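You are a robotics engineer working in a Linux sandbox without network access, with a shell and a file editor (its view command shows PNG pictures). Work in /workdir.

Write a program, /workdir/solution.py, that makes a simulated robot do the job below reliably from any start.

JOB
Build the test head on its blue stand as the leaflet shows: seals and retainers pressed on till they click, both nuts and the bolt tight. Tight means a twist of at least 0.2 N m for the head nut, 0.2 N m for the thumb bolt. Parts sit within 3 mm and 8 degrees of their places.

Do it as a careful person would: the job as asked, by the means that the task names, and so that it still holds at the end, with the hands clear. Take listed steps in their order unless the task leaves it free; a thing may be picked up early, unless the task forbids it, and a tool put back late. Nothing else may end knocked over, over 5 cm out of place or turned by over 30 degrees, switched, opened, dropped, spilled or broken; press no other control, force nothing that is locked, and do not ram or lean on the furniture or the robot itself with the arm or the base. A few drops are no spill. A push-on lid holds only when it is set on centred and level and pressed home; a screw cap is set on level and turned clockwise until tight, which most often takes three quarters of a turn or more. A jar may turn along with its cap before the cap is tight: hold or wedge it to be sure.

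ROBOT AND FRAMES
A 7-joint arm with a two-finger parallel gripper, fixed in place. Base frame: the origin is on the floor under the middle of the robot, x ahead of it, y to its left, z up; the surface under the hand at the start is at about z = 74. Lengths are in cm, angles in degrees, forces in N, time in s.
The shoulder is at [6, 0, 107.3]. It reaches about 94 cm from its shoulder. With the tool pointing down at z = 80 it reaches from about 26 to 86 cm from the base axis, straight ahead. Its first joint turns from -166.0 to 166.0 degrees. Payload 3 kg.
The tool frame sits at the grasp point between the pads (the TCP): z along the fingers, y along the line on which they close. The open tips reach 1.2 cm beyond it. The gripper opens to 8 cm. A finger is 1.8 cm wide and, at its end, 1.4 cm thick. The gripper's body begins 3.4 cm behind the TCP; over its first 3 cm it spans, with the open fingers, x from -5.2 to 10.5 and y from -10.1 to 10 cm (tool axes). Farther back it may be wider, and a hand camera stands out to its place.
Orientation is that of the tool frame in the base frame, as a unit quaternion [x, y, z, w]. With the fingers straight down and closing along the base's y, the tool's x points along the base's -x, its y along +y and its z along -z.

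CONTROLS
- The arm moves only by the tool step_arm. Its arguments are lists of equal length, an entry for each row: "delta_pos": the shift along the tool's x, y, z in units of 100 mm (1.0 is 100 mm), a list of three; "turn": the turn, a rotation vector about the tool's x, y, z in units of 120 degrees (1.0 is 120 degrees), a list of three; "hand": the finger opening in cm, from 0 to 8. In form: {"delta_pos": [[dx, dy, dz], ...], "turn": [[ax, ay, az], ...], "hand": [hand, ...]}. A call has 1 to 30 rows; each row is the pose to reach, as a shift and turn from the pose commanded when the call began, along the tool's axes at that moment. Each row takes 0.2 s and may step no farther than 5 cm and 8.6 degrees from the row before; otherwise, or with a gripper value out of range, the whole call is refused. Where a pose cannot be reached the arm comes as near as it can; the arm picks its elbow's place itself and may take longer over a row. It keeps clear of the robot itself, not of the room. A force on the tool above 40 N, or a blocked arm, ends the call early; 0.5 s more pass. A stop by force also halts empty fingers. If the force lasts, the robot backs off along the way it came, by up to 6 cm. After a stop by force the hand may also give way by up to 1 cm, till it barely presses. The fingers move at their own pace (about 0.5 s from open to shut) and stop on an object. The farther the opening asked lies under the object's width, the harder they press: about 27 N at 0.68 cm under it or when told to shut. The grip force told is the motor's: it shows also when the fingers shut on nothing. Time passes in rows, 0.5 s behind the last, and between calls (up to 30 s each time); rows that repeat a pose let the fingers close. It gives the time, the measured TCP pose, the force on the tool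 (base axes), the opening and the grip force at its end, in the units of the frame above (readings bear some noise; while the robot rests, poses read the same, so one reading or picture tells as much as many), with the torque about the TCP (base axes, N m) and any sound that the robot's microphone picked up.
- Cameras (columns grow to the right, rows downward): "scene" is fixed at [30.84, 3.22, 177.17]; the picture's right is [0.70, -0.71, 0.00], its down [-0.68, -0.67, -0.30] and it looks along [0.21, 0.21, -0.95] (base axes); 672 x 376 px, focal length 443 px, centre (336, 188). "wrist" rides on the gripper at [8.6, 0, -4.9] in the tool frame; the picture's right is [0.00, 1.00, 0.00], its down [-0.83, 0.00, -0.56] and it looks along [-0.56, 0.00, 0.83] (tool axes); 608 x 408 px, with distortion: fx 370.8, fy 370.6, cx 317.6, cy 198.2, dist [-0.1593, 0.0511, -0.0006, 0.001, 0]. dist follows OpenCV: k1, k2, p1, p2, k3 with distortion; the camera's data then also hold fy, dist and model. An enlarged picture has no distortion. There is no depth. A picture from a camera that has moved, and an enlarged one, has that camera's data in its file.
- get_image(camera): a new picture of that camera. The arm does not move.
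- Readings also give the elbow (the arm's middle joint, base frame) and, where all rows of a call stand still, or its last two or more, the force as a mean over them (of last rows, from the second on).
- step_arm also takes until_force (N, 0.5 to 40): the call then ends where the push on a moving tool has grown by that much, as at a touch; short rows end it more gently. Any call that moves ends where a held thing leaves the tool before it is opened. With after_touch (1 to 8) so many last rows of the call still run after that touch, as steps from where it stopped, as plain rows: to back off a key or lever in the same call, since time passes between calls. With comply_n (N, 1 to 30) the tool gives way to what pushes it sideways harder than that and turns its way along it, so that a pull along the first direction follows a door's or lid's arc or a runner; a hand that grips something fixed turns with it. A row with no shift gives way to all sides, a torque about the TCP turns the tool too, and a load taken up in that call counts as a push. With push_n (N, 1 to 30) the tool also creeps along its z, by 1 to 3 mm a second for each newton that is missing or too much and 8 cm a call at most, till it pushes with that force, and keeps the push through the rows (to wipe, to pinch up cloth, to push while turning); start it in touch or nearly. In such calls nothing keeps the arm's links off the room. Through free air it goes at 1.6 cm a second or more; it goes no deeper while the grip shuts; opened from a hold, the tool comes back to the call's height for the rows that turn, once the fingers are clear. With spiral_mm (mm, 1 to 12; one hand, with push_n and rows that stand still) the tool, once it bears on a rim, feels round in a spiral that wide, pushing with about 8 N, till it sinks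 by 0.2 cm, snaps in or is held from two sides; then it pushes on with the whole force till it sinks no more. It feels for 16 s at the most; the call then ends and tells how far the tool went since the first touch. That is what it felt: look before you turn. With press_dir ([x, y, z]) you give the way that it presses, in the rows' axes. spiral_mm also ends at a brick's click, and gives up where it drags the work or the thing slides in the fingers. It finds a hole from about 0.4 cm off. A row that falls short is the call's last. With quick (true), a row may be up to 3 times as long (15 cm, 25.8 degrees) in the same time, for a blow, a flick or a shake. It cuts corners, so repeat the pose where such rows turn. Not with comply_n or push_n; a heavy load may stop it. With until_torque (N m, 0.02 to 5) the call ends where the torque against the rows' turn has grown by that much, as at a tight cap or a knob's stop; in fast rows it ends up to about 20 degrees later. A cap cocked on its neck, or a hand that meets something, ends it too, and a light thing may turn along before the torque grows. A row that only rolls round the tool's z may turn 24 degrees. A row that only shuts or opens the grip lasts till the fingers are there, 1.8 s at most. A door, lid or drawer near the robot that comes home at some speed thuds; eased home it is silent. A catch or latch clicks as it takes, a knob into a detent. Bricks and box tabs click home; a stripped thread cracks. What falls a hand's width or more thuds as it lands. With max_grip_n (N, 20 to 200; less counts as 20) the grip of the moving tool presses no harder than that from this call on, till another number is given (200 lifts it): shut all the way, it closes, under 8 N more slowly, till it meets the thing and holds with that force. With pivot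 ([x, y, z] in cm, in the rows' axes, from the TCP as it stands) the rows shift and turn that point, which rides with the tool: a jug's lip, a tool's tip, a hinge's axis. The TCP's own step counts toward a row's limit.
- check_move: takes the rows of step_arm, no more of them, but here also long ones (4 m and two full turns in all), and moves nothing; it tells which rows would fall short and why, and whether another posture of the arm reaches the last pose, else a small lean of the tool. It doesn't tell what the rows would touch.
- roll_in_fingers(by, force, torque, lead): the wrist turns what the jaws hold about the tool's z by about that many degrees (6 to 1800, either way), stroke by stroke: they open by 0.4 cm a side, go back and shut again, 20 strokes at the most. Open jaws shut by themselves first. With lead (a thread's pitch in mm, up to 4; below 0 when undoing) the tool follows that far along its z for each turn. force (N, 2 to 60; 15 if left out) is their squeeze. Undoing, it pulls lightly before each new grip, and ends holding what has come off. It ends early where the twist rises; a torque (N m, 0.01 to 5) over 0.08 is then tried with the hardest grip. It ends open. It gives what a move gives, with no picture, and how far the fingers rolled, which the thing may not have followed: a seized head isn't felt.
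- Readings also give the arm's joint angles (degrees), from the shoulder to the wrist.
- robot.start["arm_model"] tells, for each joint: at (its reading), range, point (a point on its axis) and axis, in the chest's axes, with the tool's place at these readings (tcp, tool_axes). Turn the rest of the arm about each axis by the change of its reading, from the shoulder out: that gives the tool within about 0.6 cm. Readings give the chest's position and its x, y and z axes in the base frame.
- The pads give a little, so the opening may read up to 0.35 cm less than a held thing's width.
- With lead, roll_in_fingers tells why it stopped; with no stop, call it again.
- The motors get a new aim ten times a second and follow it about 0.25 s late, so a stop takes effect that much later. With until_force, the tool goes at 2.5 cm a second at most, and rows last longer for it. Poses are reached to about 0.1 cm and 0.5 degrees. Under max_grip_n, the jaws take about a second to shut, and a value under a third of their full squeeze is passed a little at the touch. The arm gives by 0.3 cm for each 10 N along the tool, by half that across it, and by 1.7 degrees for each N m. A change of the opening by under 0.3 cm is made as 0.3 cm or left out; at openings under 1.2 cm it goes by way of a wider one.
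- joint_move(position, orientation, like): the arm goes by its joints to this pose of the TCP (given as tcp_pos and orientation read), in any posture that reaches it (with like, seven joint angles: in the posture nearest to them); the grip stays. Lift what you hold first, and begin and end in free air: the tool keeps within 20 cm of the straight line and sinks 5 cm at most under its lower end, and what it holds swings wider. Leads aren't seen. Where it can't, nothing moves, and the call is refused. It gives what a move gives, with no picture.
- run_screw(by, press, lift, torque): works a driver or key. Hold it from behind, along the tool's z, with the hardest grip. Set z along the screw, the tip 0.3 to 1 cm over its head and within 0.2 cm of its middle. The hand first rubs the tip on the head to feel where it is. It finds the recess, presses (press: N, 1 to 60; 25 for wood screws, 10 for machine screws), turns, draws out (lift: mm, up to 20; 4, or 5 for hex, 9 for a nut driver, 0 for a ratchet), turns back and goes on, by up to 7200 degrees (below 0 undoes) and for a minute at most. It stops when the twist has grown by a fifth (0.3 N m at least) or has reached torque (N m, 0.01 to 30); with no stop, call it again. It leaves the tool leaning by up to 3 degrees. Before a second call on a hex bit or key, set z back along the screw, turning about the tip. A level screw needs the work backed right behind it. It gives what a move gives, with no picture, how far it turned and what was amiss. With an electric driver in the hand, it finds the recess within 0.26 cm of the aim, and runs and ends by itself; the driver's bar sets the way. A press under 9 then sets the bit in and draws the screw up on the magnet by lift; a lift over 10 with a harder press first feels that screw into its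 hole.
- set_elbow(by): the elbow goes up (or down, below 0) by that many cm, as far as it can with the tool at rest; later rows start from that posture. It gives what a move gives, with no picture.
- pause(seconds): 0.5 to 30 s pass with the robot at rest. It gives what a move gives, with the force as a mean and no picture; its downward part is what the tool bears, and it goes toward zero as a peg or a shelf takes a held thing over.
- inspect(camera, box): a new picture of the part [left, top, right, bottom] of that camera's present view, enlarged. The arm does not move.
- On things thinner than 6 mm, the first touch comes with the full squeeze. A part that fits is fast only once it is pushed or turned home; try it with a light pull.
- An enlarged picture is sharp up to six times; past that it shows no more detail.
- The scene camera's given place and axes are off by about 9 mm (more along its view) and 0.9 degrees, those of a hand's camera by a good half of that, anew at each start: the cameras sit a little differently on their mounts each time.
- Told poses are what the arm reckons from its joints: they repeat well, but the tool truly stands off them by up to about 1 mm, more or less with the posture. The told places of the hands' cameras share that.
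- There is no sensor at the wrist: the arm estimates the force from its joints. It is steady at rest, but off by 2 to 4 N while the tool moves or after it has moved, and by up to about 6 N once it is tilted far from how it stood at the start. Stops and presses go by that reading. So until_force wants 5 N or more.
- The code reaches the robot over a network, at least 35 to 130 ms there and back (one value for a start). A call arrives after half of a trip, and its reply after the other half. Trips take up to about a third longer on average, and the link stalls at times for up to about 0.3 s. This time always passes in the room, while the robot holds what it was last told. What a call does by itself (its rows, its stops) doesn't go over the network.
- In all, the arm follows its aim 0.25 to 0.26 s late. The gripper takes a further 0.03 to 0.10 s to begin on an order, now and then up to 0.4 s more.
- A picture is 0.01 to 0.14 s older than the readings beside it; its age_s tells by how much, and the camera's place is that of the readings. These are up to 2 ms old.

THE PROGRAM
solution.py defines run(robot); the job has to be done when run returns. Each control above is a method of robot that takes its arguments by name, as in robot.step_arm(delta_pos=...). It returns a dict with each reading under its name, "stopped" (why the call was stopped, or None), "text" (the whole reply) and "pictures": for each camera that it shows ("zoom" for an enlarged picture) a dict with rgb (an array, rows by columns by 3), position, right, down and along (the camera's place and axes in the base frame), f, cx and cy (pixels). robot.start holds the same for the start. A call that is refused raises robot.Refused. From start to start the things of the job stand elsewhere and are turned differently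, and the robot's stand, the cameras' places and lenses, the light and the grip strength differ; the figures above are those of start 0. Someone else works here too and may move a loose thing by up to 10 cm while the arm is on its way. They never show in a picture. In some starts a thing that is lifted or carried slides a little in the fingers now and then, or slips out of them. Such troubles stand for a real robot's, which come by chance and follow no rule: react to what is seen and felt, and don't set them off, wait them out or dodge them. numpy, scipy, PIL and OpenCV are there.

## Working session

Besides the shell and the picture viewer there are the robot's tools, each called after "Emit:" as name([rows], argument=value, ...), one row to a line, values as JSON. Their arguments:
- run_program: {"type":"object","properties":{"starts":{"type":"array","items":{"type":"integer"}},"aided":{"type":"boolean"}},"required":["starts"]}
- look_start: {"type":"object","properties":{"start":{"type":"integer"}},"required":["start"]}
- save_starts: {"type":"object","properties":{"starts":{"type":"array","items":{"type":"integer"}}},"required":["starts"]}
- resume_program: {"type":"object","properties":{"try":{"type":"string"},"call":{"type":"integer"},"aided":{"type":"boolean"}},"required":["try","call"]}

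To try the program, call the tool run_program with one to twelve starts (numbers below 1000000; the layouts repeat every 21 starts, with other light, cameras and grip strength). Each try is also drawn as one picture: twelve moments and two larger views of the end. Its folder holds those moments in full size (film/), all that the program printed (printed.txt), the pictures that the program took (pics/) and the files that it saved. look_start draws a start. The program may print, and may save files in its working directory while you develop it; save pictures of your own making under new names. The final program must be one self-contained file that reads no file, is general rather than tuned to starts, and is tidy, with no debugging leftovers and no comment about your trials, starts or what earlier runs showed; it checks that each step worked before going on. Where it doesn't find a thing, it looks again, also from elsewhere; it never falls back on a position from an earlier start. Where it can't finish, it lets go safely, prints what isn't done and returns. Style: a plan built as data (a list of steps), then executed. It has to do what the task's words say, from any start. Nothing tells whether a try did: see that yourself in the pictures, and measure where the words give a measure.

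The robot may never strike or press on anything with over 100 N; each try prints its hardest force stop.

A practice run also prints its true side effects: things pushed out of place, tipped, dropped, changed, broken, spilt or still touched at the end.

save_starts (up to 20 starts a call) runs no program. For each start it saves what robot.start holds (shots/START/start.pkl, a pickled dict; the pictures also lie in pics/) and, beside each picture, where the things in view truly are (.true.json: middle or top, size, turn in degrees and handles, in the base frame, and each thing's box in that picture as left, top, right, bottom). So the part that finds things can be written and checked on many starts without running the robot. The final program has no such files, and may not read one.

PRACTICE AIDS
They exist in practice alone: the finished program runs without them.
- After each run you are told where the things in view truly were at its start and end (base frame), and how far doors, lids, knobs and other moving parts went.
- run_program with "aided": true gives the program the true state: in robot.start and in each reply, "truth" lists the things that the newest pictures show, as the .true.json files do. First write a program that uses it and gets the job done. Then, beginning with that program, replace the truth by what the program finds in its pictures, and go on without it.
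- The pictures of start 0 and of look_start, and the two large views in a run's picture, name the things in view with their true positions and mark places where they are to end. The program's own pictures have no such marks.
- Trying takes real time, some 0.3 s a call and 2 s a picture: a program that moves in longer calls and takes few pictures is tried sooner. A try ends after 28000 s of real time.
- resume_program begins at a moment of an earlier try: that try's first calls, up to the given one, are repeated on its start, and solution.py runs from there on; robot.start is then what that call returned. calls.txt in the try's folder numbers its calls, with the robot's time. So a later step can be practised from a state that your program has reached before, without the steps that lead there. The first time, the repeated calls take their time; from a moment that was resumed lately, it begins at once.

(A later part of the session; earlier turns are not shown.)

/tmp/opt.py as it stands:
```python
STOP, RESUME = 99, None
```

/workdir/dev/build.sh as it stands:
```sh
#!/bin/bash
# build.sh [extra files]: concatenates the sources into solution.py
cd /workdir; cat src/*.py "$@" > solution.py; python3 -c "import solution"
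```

View /tmp/sheet.png

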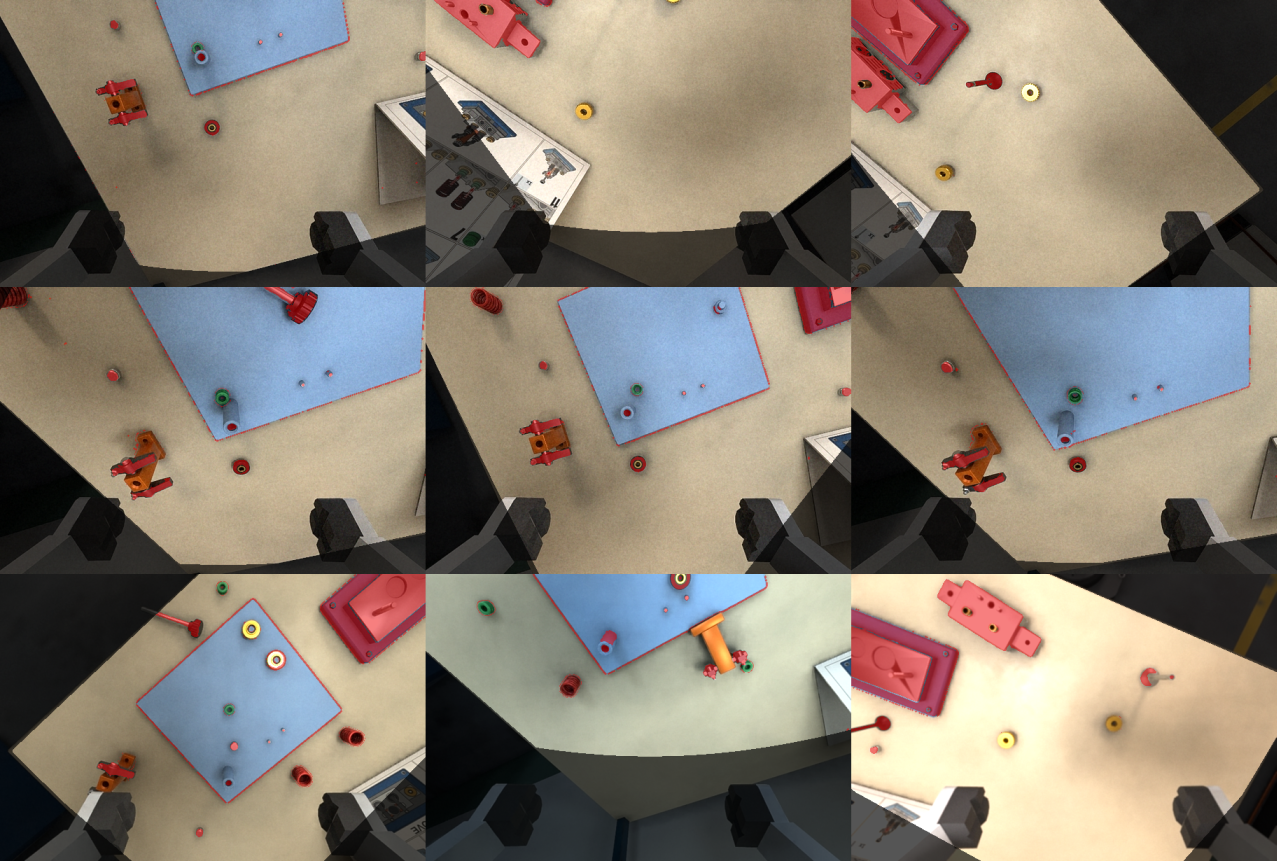

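```bash
cd /workdir; ls; ls dev; wc -l src/*.py; cat dev/mk.sh; cat dev/devlib.py; cat dev/go.py
```

```text
dev
pics
runs
shots
solution.py
src
start0
an1.py
armlib.py
build.sh
cal2.pkl
data.py
devlib.py
e1.py
e2.py
e3.py
e4.py
ed.py
feat.py
feat2.py
go.py
lg.sh
lib0.py
m1.py
m2.py
m3.py
m4.py
m5.py
m6.py
m7.py
m8.py
m9.py
mech.py
mk.sh
mont.py
off.py
offjob.py
rect.py
sheet.py
show.py
src_031
src_old
t1.py
t2.py
t2b.py
t3.py
t4.py
track.py
trueC.pk
x1.py
x10.py
x2.py
x3.py
x4.py
x5.py
x6.py
x7.py
x8.py
x9.py
    16 src/a_head.py
   229 src/b_geom.py
   205 src/c_parts.py
   201 src/d_view.py
   124 src/e_arm.py
   175 src/f_scene.py
    68 src/g_eye.py
   154 src/h_parts_finding.py
   363 src/h_sight.py
   210 src/i_grasps.py
   363 src/j_job.py
    63 src/k_plan.py
  2171 total
#!/bin/bash
# mk.sh [stop step] [resume state]
cd /workdir; R=None; [ -n "$2" ] && R="'$2'"; echo "STOP, RESUME = ${1:-99}, $R" > /tmp/opt.py; dev/build.sh dev/devlib.py /tmp/opt.py dev/go.py

import pickle, time, os, json
from PIL import Image
np.set_printoptions(precision=2, suppress=True, linewidth=200)
LOG = dict(n=0, tag='v', truth=None, calls=0, time=0, name='')
def trace(*a):
    with open('log.txt', 'a') as f: print('[%d %.0f %s]' % (LOG['calls'], LOG['time'], LOG['name'][:3]), *a, file=f)
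class Spy:
    """saves every picture with its camera data"""
    def __init__(s, robot, start=None): s._r = robot; s.start = {**(start or {}), **{k: v for k, v in robot.start.items() if not (start and k == 'pictures')}}; s.Refused = robot.Refused; s.last = s.start
    def __getattr__(s, name):
        f = getattr(s._r, name)
        def call(**kw):
            LOG['calls'] += 1
            r = f(**kw)
            if 'tcp_pos' in r:
                s.last = r; LOG['time'] = r['time']
                extra = {k: v for k, v in r.items() if v and k not in ('text', 'time', 'tcp_pos', 'orientation', 'wrist_force', 'moment', 'finger_gap', 'grasp_force', 'joint angles', 'elbow', 'chest position', 'chest axes', 'pictures', 'truth') and not k.startswith(('joints allow', 'stopped in', 'mean force', 'stops so'))}
                if 'stopped' in extra: extra['stopped'] = extra['stopped'].split(';')[0].replace('the force on the tool changed by as much as was asked', 'FORCE').replace('stopped in ', '')
                lines = [l for l in r['text'].split('\n') if l.split(':')[0] not in r]
                if extra or lines: trace('   >>', name, extra, lines)
            if name == 'inspect':
                p = r['pictures']['zoom']; nm = '%03d_%s' % (LOG['n'], LOG['tag']); LOG['n'] += 1; LOG['truth'] = r.get('truth'); LOG.setdefault('all', []).extend(r.get('truth') or []); LOG['name'] = nm
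                Image.fromarray(p['rgb']).save(nm + '.png', compress_level=1)
                d = {k: v for k, v in p.items() if k != 'rgb'}; d.update(truth=r.get('truth'), name=nm, gap=s.last['finger_gap'], box=kw['box'], q=s.last['joint angles'])
                if 'job' in LOG: d['state'] = state(LOG['job'])
                pickle.dump(d, open(nm + '.pkl', 'wb'))
            return r
        return call
def state(job):
    return dict(C=job.sight.eye.correction, hues=job.scene.hues, bare=np.packbits(job.scene.bare), foot=list(job.scene.footings), things=[(t.kind.name, t.pose, t.loose, t.score) for t in job.scene.things], calls=LOG['calls'], n=LOG['n'],
                held=(job.held.kind.name, job.held.pose) if job.held else None, opening=job.arm.opening, built={k: job.scene.things.index(t) for k, t in getattr(job, 'built', {}).items() if t in job.scene.things}, done=list(getattr(job, 'done', [])), tried=dict(getattr(job, 'tried', {})), snaps=getattr(job.arm, 'snaps', 0))
def restore(job, st):
    kinds = {k.name: k for k in globals().values() if isinstance(k, Kind)}
    sc = job.scene; sc.things[:] = [Thing(kinds[n], p, l, s) for n, p, l, s in st['things']]; sc.hues = st.get('hues'); job.sight.eye.correction = st['C']
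    if 'bare' in st: sc.bare = np.unpackbits(st['bare']).reshape(sc.bare.shape) > 0; job.built = {k: sc.things[i] for k, i in st['built'].items()}; job.done = st['done']; job.tried = st['tried']; job.arm.snaps = st['snaps']
    sc.footings = st.get('foot') or [p for t in sc.things if not t.loose for p in t.skin[::5] if p[2] < BENCH + 1]
    for t in sc.things:
        if t.kind.name in ('stand', 'leaflet', 'kitting board'): setattr(sc, t.kind.name.split()[-1], t)
    job.held = Thing(kinds[st['held'][0]], st['held'][1]) if st['held'] else None; job.arm.opening = st['opening']
def save(job, name):
    job.arm.rows([np.eye(4)])
    pickle.dump(dict(state(job), start={k: v for k, v in job.arm.robot.start.items()}), open(name + '.pk', 'wb')); trace('SAVED', name, 'call', LOG['calls']); print('saved', name, LOG['calls'])
def begin(robot, path=None):
    st = pickle.load(open('/workdir/runs/' + path, 'rb')) if path else None
    job = Job(Spy(robot, st and st['start']))
    if st: restore(job, st); LOG['calls'] = st['calls']
    LOG['job'] = job
    return job
def truth_of(job, name):
    S = job.scene.stand.pose
    return [(np.round(apply(inv(S), t['centre']), 2).tolist(), t['tilt']) for t in LOG['truth'] or [] if name in t['name'] and 'centre' in t and norm(apply(inv(S), t['centre'])[:2]) < 9]
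TRUE_NAMES={'bright intake valve':INTAKE,'black exhaust valve':EXHAUST,'cylinder head':HEADS,'head nut':NUTS,'spring seat':SEATS,'stem seal':SEALS,'valve spring':SPRINGS,'spring retainer':RETAINERS,'lash cap':CAPS,'rocker carrier':CARRIERS,'thumb bolt':BOLTS}
def check(kind, frame):
    ts = [t for t in LOG['truth'] or [] if TRUE_NAMES.get(t['name']) is kind and 'centre' in t]
    if not ts: return ''
    m = apply(frame, kind.middle); t = min(ts, key=lambda t: norm(m - t['centre']))
    return '| err %s t%s' % ((m - t['centre']).round(2), t['tilt'])
def checkpoint(job):
    job.arm.rows([np.eye(4)]); n = len(job.done)
    pickle.dump(dict(state(job), start=dict(job.arm.robot.start)), open('s%02d.pk' % n, 'wb')); trace('SAVED s%02d' % n, 'call', LOG['calls'])
    if n >= LOG.get('stop', 99): raise SystemExit
def run(robot):
    job = begin(robot, RESUME); LOG['stop'] = STOP
    try: execute(job)
    except SystemExit: pass
    except Exception:
        import traceback; trace(traceback.format_exc()); print(traceback.format_exc()[-600:])
```

```bash
cd /workdir; cat src/a_head.py src/b_geom.py src/c_parts.py
```

```text
"""Builds the test head on its stand, as the leaflet shows.

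Lengths are in cm, angles in degrees, forces in N; poses are 4 x 4 matrices in the base frame.
Parts are found and measured by fitting their edges to wrist camera pictures; grasps and paths
are chosen with a clearance model of the hand. PLAN, at the end, lists the steps.
"""
from dataclasses import dataclass, field, replace
from functools import cached_property

import cv2
import numpy as np
from numpy.linalg import inv, norm
from scipy.optimize import least_squares
from scipy.spatial import ConvexHull
from scipy.spatial.transform import Rotation


# ---------------------------------------------------------------- poses

X, Y, Z = np.eye(3)


class Trouble(Exception):
    """A step did not work as meant."""


class Slip(Trouble):
    """What the fingers held is no longer between them as it was."""


def unit(v):
    return v / np.maximum(norm(v, axis=-1, keepdims=True), 1e-12)


def spin(rotvec):
    """Rotation matrix for a rotation vector in degrees."""
    return cv2.Rodrigues(np.radians(np.asarray(rotvec, float)))[0]


def rotvec(rot):
    return Rotation.from_matrix(rot).as_rotvec(degrees=True)


def true_axes(rot):
    """The rotation nearest to a matrix whose entries were rounded."""
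    left, _, right = np.linalg.svd(rot)
    return left @ right


def pose(at=(0, 0, 0), rot=np.eye(3)):
    out = np.eye(4)
    out[:3, :3], out[:3, 3] = rot, at
    return out


def apply(frame, points):
    return np.asarray(points, float) @ frame[:3, :3].T + frame[:3, 3]


def shifted(frame, by):
    return pose(frame[:3, 3] + by, frame[:3, :3])


def angle(a, b):
    return np.degrees(np.arctan2(norm(np.cross(a, b)), a @ b))


def swing(a, b):
    """The smallest rotation that takes direction a to direction b."""
    axis = np.cross(a, b)
    if norm(axis) < 1e-9:
        axis = np.cross(a, X if abs(a[0]) < 0.9 else Y)
    return spin(unit(axis) * angle(a, b))


def heading(v):
    return np.degrees(np.arctan2(v[1], v[0]))


def wrap(degrees):
    return (degrees + 180) % 360 - 180


def between(a, b, share):
    turn = spin(rotvec(b[:3, :3] @ a[:3, :3].T) * share)
    return pose(a[:3, 3] + (b[:3, 3] - a[:3, 3]) * share, turn @ a[:3, :3])


def spread(a, b, step):
    """Evenly spaced points inside the stretch from a to b."""
    count = max(1, round(norm(b - a) / step))
    return a + np.outer((np.arange(count) + 0.5) / count, b - a)


# ---------------------------------------------------------------- solids

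class Lathe:
    """A solid of revolution about z, from a profile of (radius, height) pairs."""

    def __init__(self, *profile, outline=False):
        self.profile, self.outline = np.array(profile, float), outline      # outline: it shows no creases
        way = unit(np.diff(self.profile, axis=0))
        sharp = np.r_[True, (way[1:] * way[:-1]).sum(1) < 0.9, True][:len(profile)]
        self.rings = self.profile[sharp & (self.profile[:, 0] > 0)]
        self.spans = np.c_[self.profile[:-1], self.profile[1:]]

    @staticmethod
    def circles(rings, step):
        counts = np.maximum(8, 2 * np.pi * rings[:, 0] / step).astype(int)
        turn = np.concatenate([(np.arange(n) + 0.5) * 2 * np.pi / n for n in counts])
        r, z = np.repeat(rings, counts, axis=0).T
        cos, sin = np.cos(turn), np.sin(turn)
        return np.c_[r * cos, r * sin, z], np.c_[-sin, cos, 0 * z]

    def edges(self, eye, step):
        """Points and tangents of the creases, and of the outline as seen from the eye."""
        points, tangents = self.circles(self.rings, step)
        if self.outline:
            behind = ~self.hides(points, unit(points - eye), 0.1)
            points, tangents = points[behind], tangents[behind]
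        found = [(points, tangents)]
        far, toward = np.hypot(*eye[:2]), np.arctan2(eye[1], eye[0])
        for r0, z0, r1, z1 in self.spans[self.spans[:, 3] - self.spans[:, 1] > step / 2]:
            radius_at_eye = r0 + (r1 - r0) * (eye[2] - z0) / (z1 - z0)
            if abs(radius_at_eye) < far:
                for turn in toward + np.array([-1, 1]) * np.arccos(radius_at_eye / far):
                    out = np.array([np.cos(turn), np.sin(turn), 0])
                    a, b = out * r0 + Z * z0, out * r1 + Z * z1
                    points = spread(a, b, step)
                    found.append((points, np.tile(unit(b - a), (len(points), 1))))
        return [np.concatenate(column) for column in zip(*found)]

    def hides(self, points, rays, slack):
        """Which rays meet the solid, farther than slack from their start."""
        r0, z0, r1, z1 = self.spans.T
        slope = (r1 - r0) / np.where(z1 == z0, 1e-9, z1 - z0)
        (px, py, pz), (dx, dy, dz) = points.T[:, :, None], rays.T[:, :, None]
        flat, hit = z1 == z0, np.zeros(len(points), bool)
        with np.errstate(all='ignore'):
            t = (z0[flat] - pz) / dz
            r = np.hypot(px + t * dx, py + t * dy)
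            hit |= ((t > slack) & ((r - r0[flat]) * (r - r1[flat]) < 0)).any(1)
            r0, z0, z1, slope = r0[~flat], z0[~flat], z1[~flat], slope[~flat]
            here, growth = r0 + slope * (pz - z0), slope * dz
            a, b = dx * dx + dy * dy - growth ** 2, px * dx + py * dy - here * growth
            root = np.sqrt(b * b - a * (px * px + py * py - here ** 2))
            for t in ((-b - root) / a, (-b + root) / a):
                z = pz + t * dz
                hit |= ((t > slack) & ((z - z0) * (z - z1) < 0)).any(1)
        return hit

    def skin(self, step):
        rings = [spread(span[:2], span[2:], step) for span in self.spans]
        return self.circles(np.concatenate(rings + [self.rings]), step)[0]

    def pieces(self):
        """Sets of points whose convex hulls cover the solid."""
        turn = np.arange(24) * np.pi / 12
        circle = np.c_[np.cos(turn), np.sin(turn), 0 * turn]
        return [np.r_[circle * r0 + Z * z0, circle * r1 + Z * z1] for r0, z0, r1, z1 in self.spans]


class Hull:
    """A convex solid, from its corners."""

    def __init__(self, corners):
        self.corners = np.array(corners, float)
        hull = ConvexHull(self.corners)
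        self.planes, self.triangles = np.unique(hull.equations.round(6), axis=0), self.corners[hull.simplices]
        self.creases = [self.corners[np.delete(hull.simplices[i], k)]
                        for i, others in enumerate(hull.neighbors) for k, j in enumerate(others)
                        if i < j and hull.equations[i, :3] @ hull.equations[j, :3] < 0.95]

    def edges(self, eye, step):
        points = [spread(a, b, step) for a, b in self.creases]
        tangents = unit(np.array([b - a for a, b in self.creases]))
        return np.concatenate(points), np.repeat(tangents, [len(p) for p in points], axis=0)

    def hides(self, points, rays, slack):
        height = points @ self.planes[:, :3].T + self.planes[:, 3]
        rate = rays @ self.planes[:, :3].T
        t = -height / np.where(rate == 0, 1e-9, rate)
        enter, leave = np.where(rate < 0, t, -np.inf).max(1), np.where(rate >= 0, t, np.inf).min(1)
        return leave > np.maximum(enter, 0) + slack

    def distances(self, points):
        """At least how far each point is outside; below 0 inside."""
        return (points @ self.planes[:, :3].T + self.planes[:, 3]).max(1)

    def skin(self, step):
        points = [self.corners, self.edges(None, step)[0]]
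        for a, b, c in self.triangles:
            for share in spread(np.zeros(1), np.ones(1), step / max(norm(b - a), norm(c - a)))[:, 0]:
                points.append(spread(a + (b - a) * share, a + (c - a) * share, step))
        return np.concatenate(points)

    def pieces(self):
        return [self.corners]


def block(xs, ys, zs):
    return Hull([(x, y, z) for x in xs for y in ys for z in zs])


class Shape:
    """Solids, each with its pose; a bare solid stands at the origin."""

    def __init__(self, *solids):
        self.solids = [s if isinstance(s, tuple) else (s, np.eye(4)) for s in solids]
        self.skins = {}

    def __add__(self, other):
        return Shape(*self.solids, *other.solids)

    def at(self, frame):
        return Shape(*[(solid, frame @ own) for solid, own in self.solids])

    def hides(self, points, eye, slack=0.04):
        rays, hidden = unit(eye - points), np.zeros(len(points), bool)
        for solid, own in self.solids:
            left = ~hidden
            hidden[left] = solid.hides(apply(inv(own), points[left]), rays[left] @ own[:3, :3], slack)
        return hidden

    def edges(self, eye, step):
        """Points and tangents of the edges as they appear from the eye, hidden ones included."""
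        found = [(solid.edges(apply(inv(own), eye), step), own) for solid, own in self.solids]
        return (np.concatenate([apply(own, points) for (points, _), own in found]),
                np.concatenate([tangents @ own[:3, :3].T for (_, tangents), own in found]))

    def skin(self, step=0.3):
        """Points that cover the surface."""
        if step not in self.skins:
            points = np.concatenate([apply(own, s.skin(step)) for s, own in self.solids])
            if len(points) > 2000:
                points = points[np.unique((points / step).round(), axis=0, return_index=True)[1]]
            self.skins[step] = points
        return self.skins[step]

    def pieces(self):
        return [apply(own, piece) for solid, own in self.solids for piece in solid.pieces()]

    def wrapping(self):
        """A box that holds the shape."""
        return block(*zip(self.skin().min(0), self.skin().max(0)))


# ---------------------------------------------------------------- the things of the job
# A part's origin is the middle of its foot, z up as it is built in. The stand's -y faces the robot.

BENCH = 74.0
PLATE = 3.6                 # top of the stand's plate, over the bench
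POCKET = 0.3                # depth of the valve pockets
STEMS = [np.array([side * 2.1, -0.9, 0]) for side in (-1, 1)]
STUDS = [np.array([side * 6.6, 0, 0]) for side in (-1, 1)]
DOWELS = [np.array([side * 1.5, 1.72, 0]) for side in (-1, 1)]
POST = np.array([0, 1.72, 0])
PEDESTALS = [np.array([-9.0, y, 0]) for y in (-8, -2)]


def slab(x, y, low, high):
    return block((-x, x), (-y, y), (low, high))


def mouth(radius, height):
    """The rim of a hole in a level face."""
    return Lathe((radius, height), (radius - 0.01, height))


def pin(radius, low, high, tip, chamfer):
    return Lathe((radius, low), (radius, high - chamfer), (tip, high), (0, high))


def each(solid, places):
    return [(solid, pose(at)) for at in places]


def valve(radius):
    return Shape(Lathe((0, 0), (radius, 0), (radius, 0.17), (0.8, 0.6), (0.5, 1.05), (0.348, 1.7), (0.348, 7.4),
                       (0.28, 7.46), (0.28, 7.64), (0.348, 7.7), (0.348, 8.89), (0.25, 9), (0, 9)))


def rocker(side):
    xs = (side * 1.65, side * 2.55)
    shaft = Lathe((0.5, 1.08), (0.5, 1.62), (0.845, 1.62), (0.845, 2.58), (0.5, 2.58), (0.5, 3.02), (0.42, 3.1),
                  (0, 3.1))
    return [(shaft, pose(Z * 6.39, spin(Y * 90 * side))),
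            Hull([(x, y, z) for x in xs for y, z in ((-3.1, 5.62), (-3.1, 6.28), (-0.6, 5.73), (-0.6, 6.96))]),
            Hull([(x, y, z) for x in xs for y, z in ((2.0, 6.2), (2.0, 6.79), (0.6, 5.73), (0.6, 6.96))]),
            (Lathe((0, 5.65), (0.22, 5.65), (0.22, 7.48), (0, 7.48)), pose((side * 2.1, 1.6, 0)))]


CORNERS = [np.array([x, y, 1]) for x in (-1, 1) for y in (-1, 1)]
STAND = Shape(
    Hull([sign * corner for sign in CORNERS for corner in
          ((10.47, 5.5, 0.26), (10.19, 5.78, 0.26), (10.47, 5.5, 1.315), (10.19, 5.78, 1.315), (10.19, 5.5, 1.595))]),
    slab(8.44, 3.56, 1.595, PLATE - 0.025),
    *each(pin(0.395, PLATE, 7.38, 0.3, 0.1), STUDS),
    *each(pin(0.46, 1.595, 1.75, 0.46, 0.01), [sign * (9.36, 4.68, 0) for sign in CORNERS]),
    (mouth(1.74, PLATE), pose(STEMS[0])), (mouth(1.49, PLATE), pose(STEMS[1])))
BOARD_PEGS = Shape((Lathe((0.9, 0.8), (0.9, 5.78), (0.44, 5.78), (0.44, 4.8)), pose((8.6, 7.1, 0))),
                   *each(pin(0.3, 0.8, 1.55, 0.18, 0.2), [(-3, 7.5, 0), (0, 7.5, 0)]))
BOARD = BOARD_PEGS + Shape(slab(12.48, 11.48, 0, 0.8), *each(Lathe((0.9, 0.8), (0.9, 1.5), (0, 1.5)), PEDESTALS))
LEAFLET = Shape(Hull([(x, y, z) for x in (-21.1, 21.1) for y, z in ((0, 0), (0.2, 0), (14.4, 26.6), (14.5, 26.4))]))

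HEAD = Shape(
    slab(4.58, 2.75, 0, 3.6), (mouth(0.545, 3.6), pose(POST)),
    *[block((side * 4.58, side * 8.06), (-1.46, 1.46), (0, 2.06)) for side in (-1, 1)],
    *each(mouth(0.455, 2.06), STUDS), *each(pin(0.3, 3.6, 4.52, 0.185, 0.2), DOWELS),
    *each(Lathe((0.575, 3.6), (0.575, 4.72), (0.515, 4.78), (0.39, 4.78), (0.39, 3.8)), STEMS))
NUT = Shape(Lathe((0.435, 0), (0.855, 0), (0.855, 0.5), (1.3, 0.5), (1.3, 1.39), (1.24, 1.45), (0.535, 1.45),
                  (0.435, 1.34), (0.435, 0)))
SEAT = Shape(Lathe((0.62, 0), (1.348, 0), (1.348, 0.3), (1.293, 0.355), (0.84, 0.355), (0.84, 0.58), (0.76, 0.66),
                   (0.67, 0.66), (0.62, 0.61), (0.62, 0)))
SEAL = Shape(Lathe((0.66, 0), (0.775, 0), (0.775, 0.42), (0.725, 0.485), (0.775, 0.55), (0.775, 0.94),
                   (0.675, 1.045), (0.49, 1.045), (0.39, 0.945), (0.39, 0.55), (0.5, 0.45), (0.61, 0.45),
                   (0.61, 0.05), (0.66, 0)))
SPRING = Shape(Lathe((0.92, 0), (1.12, 0), (1.19, 0.1), (1.19, 3.1), (1.12, 3.2), (0.92, 3.2), (0.92, 0)))
SPRING_OUTLINE = Shape(Lathe((0, 0), (1.12, 0), (1.19, 0.1), (1.19, 3.1), (1.12, 3.2), (0, 3.2), outline=True))
RETAINER = Shape(Lathe((0.41, 0), (0.8, 0), (0.8, 0.38), (1.247, 0.38), (1.247, 0.945), (1.19, 1), (0.576, 1),
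                       (0.576, 1.005), (0.41, 1.005), (0.41, 0)))
CAP = Shape(Lathe((0, 0.6), (0.39, 0.6), (0.39, 0.1), (0.495, 0), (0.62, 0), (0.65, 0.03), (0.65, 0.55), (0.6, 0.605),
                  (0.65, 0.66), (0.65, 0.915), (0.554, 1.02), (0, 1.02)))
CARRIER = Shape(slab(2.17, 0.97, 0, 1.07), slab(1.08, 0.975, 1.07, 7.38), mouth(0.655, 7.383),
                *each(mouth(0.33, 1.07), [(-1.5, 0, 0), (1.5, 0, 0)]), *rocker(-1), *rocker(1))
BOLT = Shape(Lathe((0, 0), (0.27, 0), (0.39, 0.15), (0.39, 8.13), (0.69, 8.13), (0.775, 8.21), (0.775, 8.82),
                   (1.2, 8.82), (1.28, 8.9), (1.28, 9.82), (1.2, 9.9), (0, 9.9)))


@dataclass(eq=False)
class Grip:
    """The pads close on the line from a to b, along across; on a round part, from any side."""
    a: np.ndarray
    b: np.ndarray
    width: float
    across: np.ndarray = None


def band(low, high, width, across=None):
    return Grip(Z * low, Z * high, width, across)


def faces(height):
    """A grip on the two ends of a round part."""
    return Grip(Z * height / 2, Z * height / 2, height, Z)


@dataclass(eq=False)
class Kind:
    name: str
    shape: Shape
    count: int = 1
    colour: str = ''
    leans: tuple = ()       # the leans at which it may come to rest
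    steady: float = 0.0     # it falls back on its foot from this lean
    tips: float = 0.0       # how high over its foot the finger tips end when it is built in
    grips: tuple = ()       # the first is the one it is built in with
    core: float = None      # how high over its foot it looks thickest, if not in the middle
    shank: str = ''         # the colour of a long part away from where it is thickest
    slant: float = 0.0      # how far the fingers may slant from its axis when it is built in
    decks: tuple = ()       # its level tops: middle x and y, half sizes, height

    @property
    def round(self):
        return len(self.shape.solids) == 1

    @cached_property
    def middle(self):
        return (self.shape.skin().min(0) + self.shape.skin().max(0)) / 2

    @cached_property
    def size(self):
        return np.ptp(self.shape.skin(), axis=0).max()

    @property
    def least(self):
        """The score from which a fit counts as a sighting."""
        return 0.35 if self.size < 4 else 0.28

    @property
    def thickest(self):
        return self.middle if self.core is None else Z * self.core


STANDS = Kind('stand', STAND, decks=((0, 0, 10.4, 5.7, 1.6), (0, 0, 8.5, 3.6, PLATE)))
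BOARDS = Kind('kitting board', BOARD, decks=((0, 0, 12.5, 11.5, 0.8), *[(*at[:2], 0.7, 0.7, 1.5) for at in PEDESTALS]))
LEAFLETS = Kind('leaflet', LEAFLET)
ANY = (0, 22, 45, 65, 90, 120, 152, 180)
INTAKE = Kind('intake valve', valve(1.6), 1, 'steel', (0, 92, 98), 22, 7.3, (band(3, 8.9, 0.7),), 0.3, 'steel')
EXHAUST = Kind('exhaust valve', valve(1.35), 1, 'black', (0, 91, 97), 20, 7.3, (band(3, 8.9, 0.7),), 0.3, 'black')
HEADS = Kind('cylinder head', HEAD, 1, 'steel', (0,), 15, 2.8, (band(0.5, 3.55, 5.6, Y),),
             decks=((0, 0, 8.1, 1.5, 2.0), (0, 0, 4.6, 2.8, 3.6)))
NUTS = Kind('head nut', NUT, 2, 'brass', ANY, 30, 0.7, (band(0.5, 1.4, 2.62), faces(1.45)))
SEATS = Kind('spring seat', SEAT, 2, 'brass', ANY, 70, 0.0, (band(0, 0.33, 2.7),))
SEALS = Kind('stem seal', SEAL, 2, 'green', ANY, 35, 0.45, (band(0, 0.95, 1.55), faces(1.045)))
SPRINGS = Kind('valve spring', SPRING, 2, 'red', (0, 25, 70, 90), 22, 1.7, (band(0.2, 3.0, 2.38), faces(3.2)))
RETAINERS = Kind('spring retainer', RETAINER, 2, 'black', ANY, 30, 0.42, (band(0.38, 0.96, 2.5),))
CAPS = Kind('lash cap', CAP, 2, 'steel', ANY, 32, 0.3, (band(0, 0.92, 1.3), faces(1.02)))
CARRIERS = Kind('rocker carrier', CARRIER, 1, 'orange', (0, 72, 98), 9, 5.8,
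                (band(1.5, 7.3, 1.95, Y), band(1.5, 5.2, 2.16, X), band(6.0, 6.8, 6.2, X)))
BOLTS = Kind('thumb bolt', BOLT, 1, 'black', (84, 90, 180), 0, 8.9, (band(8.85, 9.87, 2.6), band(1, 8, 0.78)),
             9.3, 'steel', slant=52)


@dataclass(eq=False)
class Thing:
    kind: Kind
    pose: np.ndarray
    loose: bool = True
    score: float = 0.0      # how well it matched the picture it was found in
    failures: int = 0       # how often the hand has gone for it
    eyes: list = field(default_factory=list)    # from where it has been examined

    @property
    def shape(self):
        return self.kind.shape.at(self.pose)

    @property
    def skin(self):
        return apply(self.pose, self.kind.shape.skin(0.8 if self.kind.shape is LEAFLET else 0.3))

    @property
    def middle(self):
        return apply(self.pose, self.kind.middle)

    @property
    def merit(self):
        """Its score for comparing it with other kinds; a long part is not easily mistaken."""
        return self.score + 0.1 * (self.kind.size > 4)

    @property
    def lean(self):
        return angle(self.pose[:3, 2], Z)


# The hand in tool axes; a finger has the face of its pad at y = 0.
TIP = 1.2
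FINGER = Shape(block((-0.9, 0.9), (0, 1.45), (-0.55, TIP)),
               Hull([(x, y, z) for x in (-1, 1) for y, z in
                     ((0.1, -0.55), (1.5, 0), (2.7, -2.2), (2.7, -3.4), (0.1, -3.4))]))
BODY = Shape(Hull([sign * corner for sign in CORNERS for corner in
                   ((1.95, 10.2, -3.35), (2.25, 10.3, -4.2), (2.25, 10.3, -10))]),
             slab(3.3, 3.3, -10, -5), slab(6, 6, -30, -10), block((-5.4, -2.2), (-2.05, 2.05), (-10, -4.4)),
             block((2.2, 10.9), (-1.5, 1.5), (-10, -7.1)),
             Hull([(x, y, z) for y in (-1.5, 1.5) for x, z in ((6.3, -7.1), (9.75, -4.75), (10.9, -6.3), (10.9, -7.1))]))
MOUNT = pose((8.6, 0, -4.9), spin(Y * -34.25) @ spin(Z * 90))


def fingers(gap):
    return FINGER.at(pose(Y * gap / 2)) + FINGER.at(pose(-Y * gap / 2, spin(Z * 180)))
```

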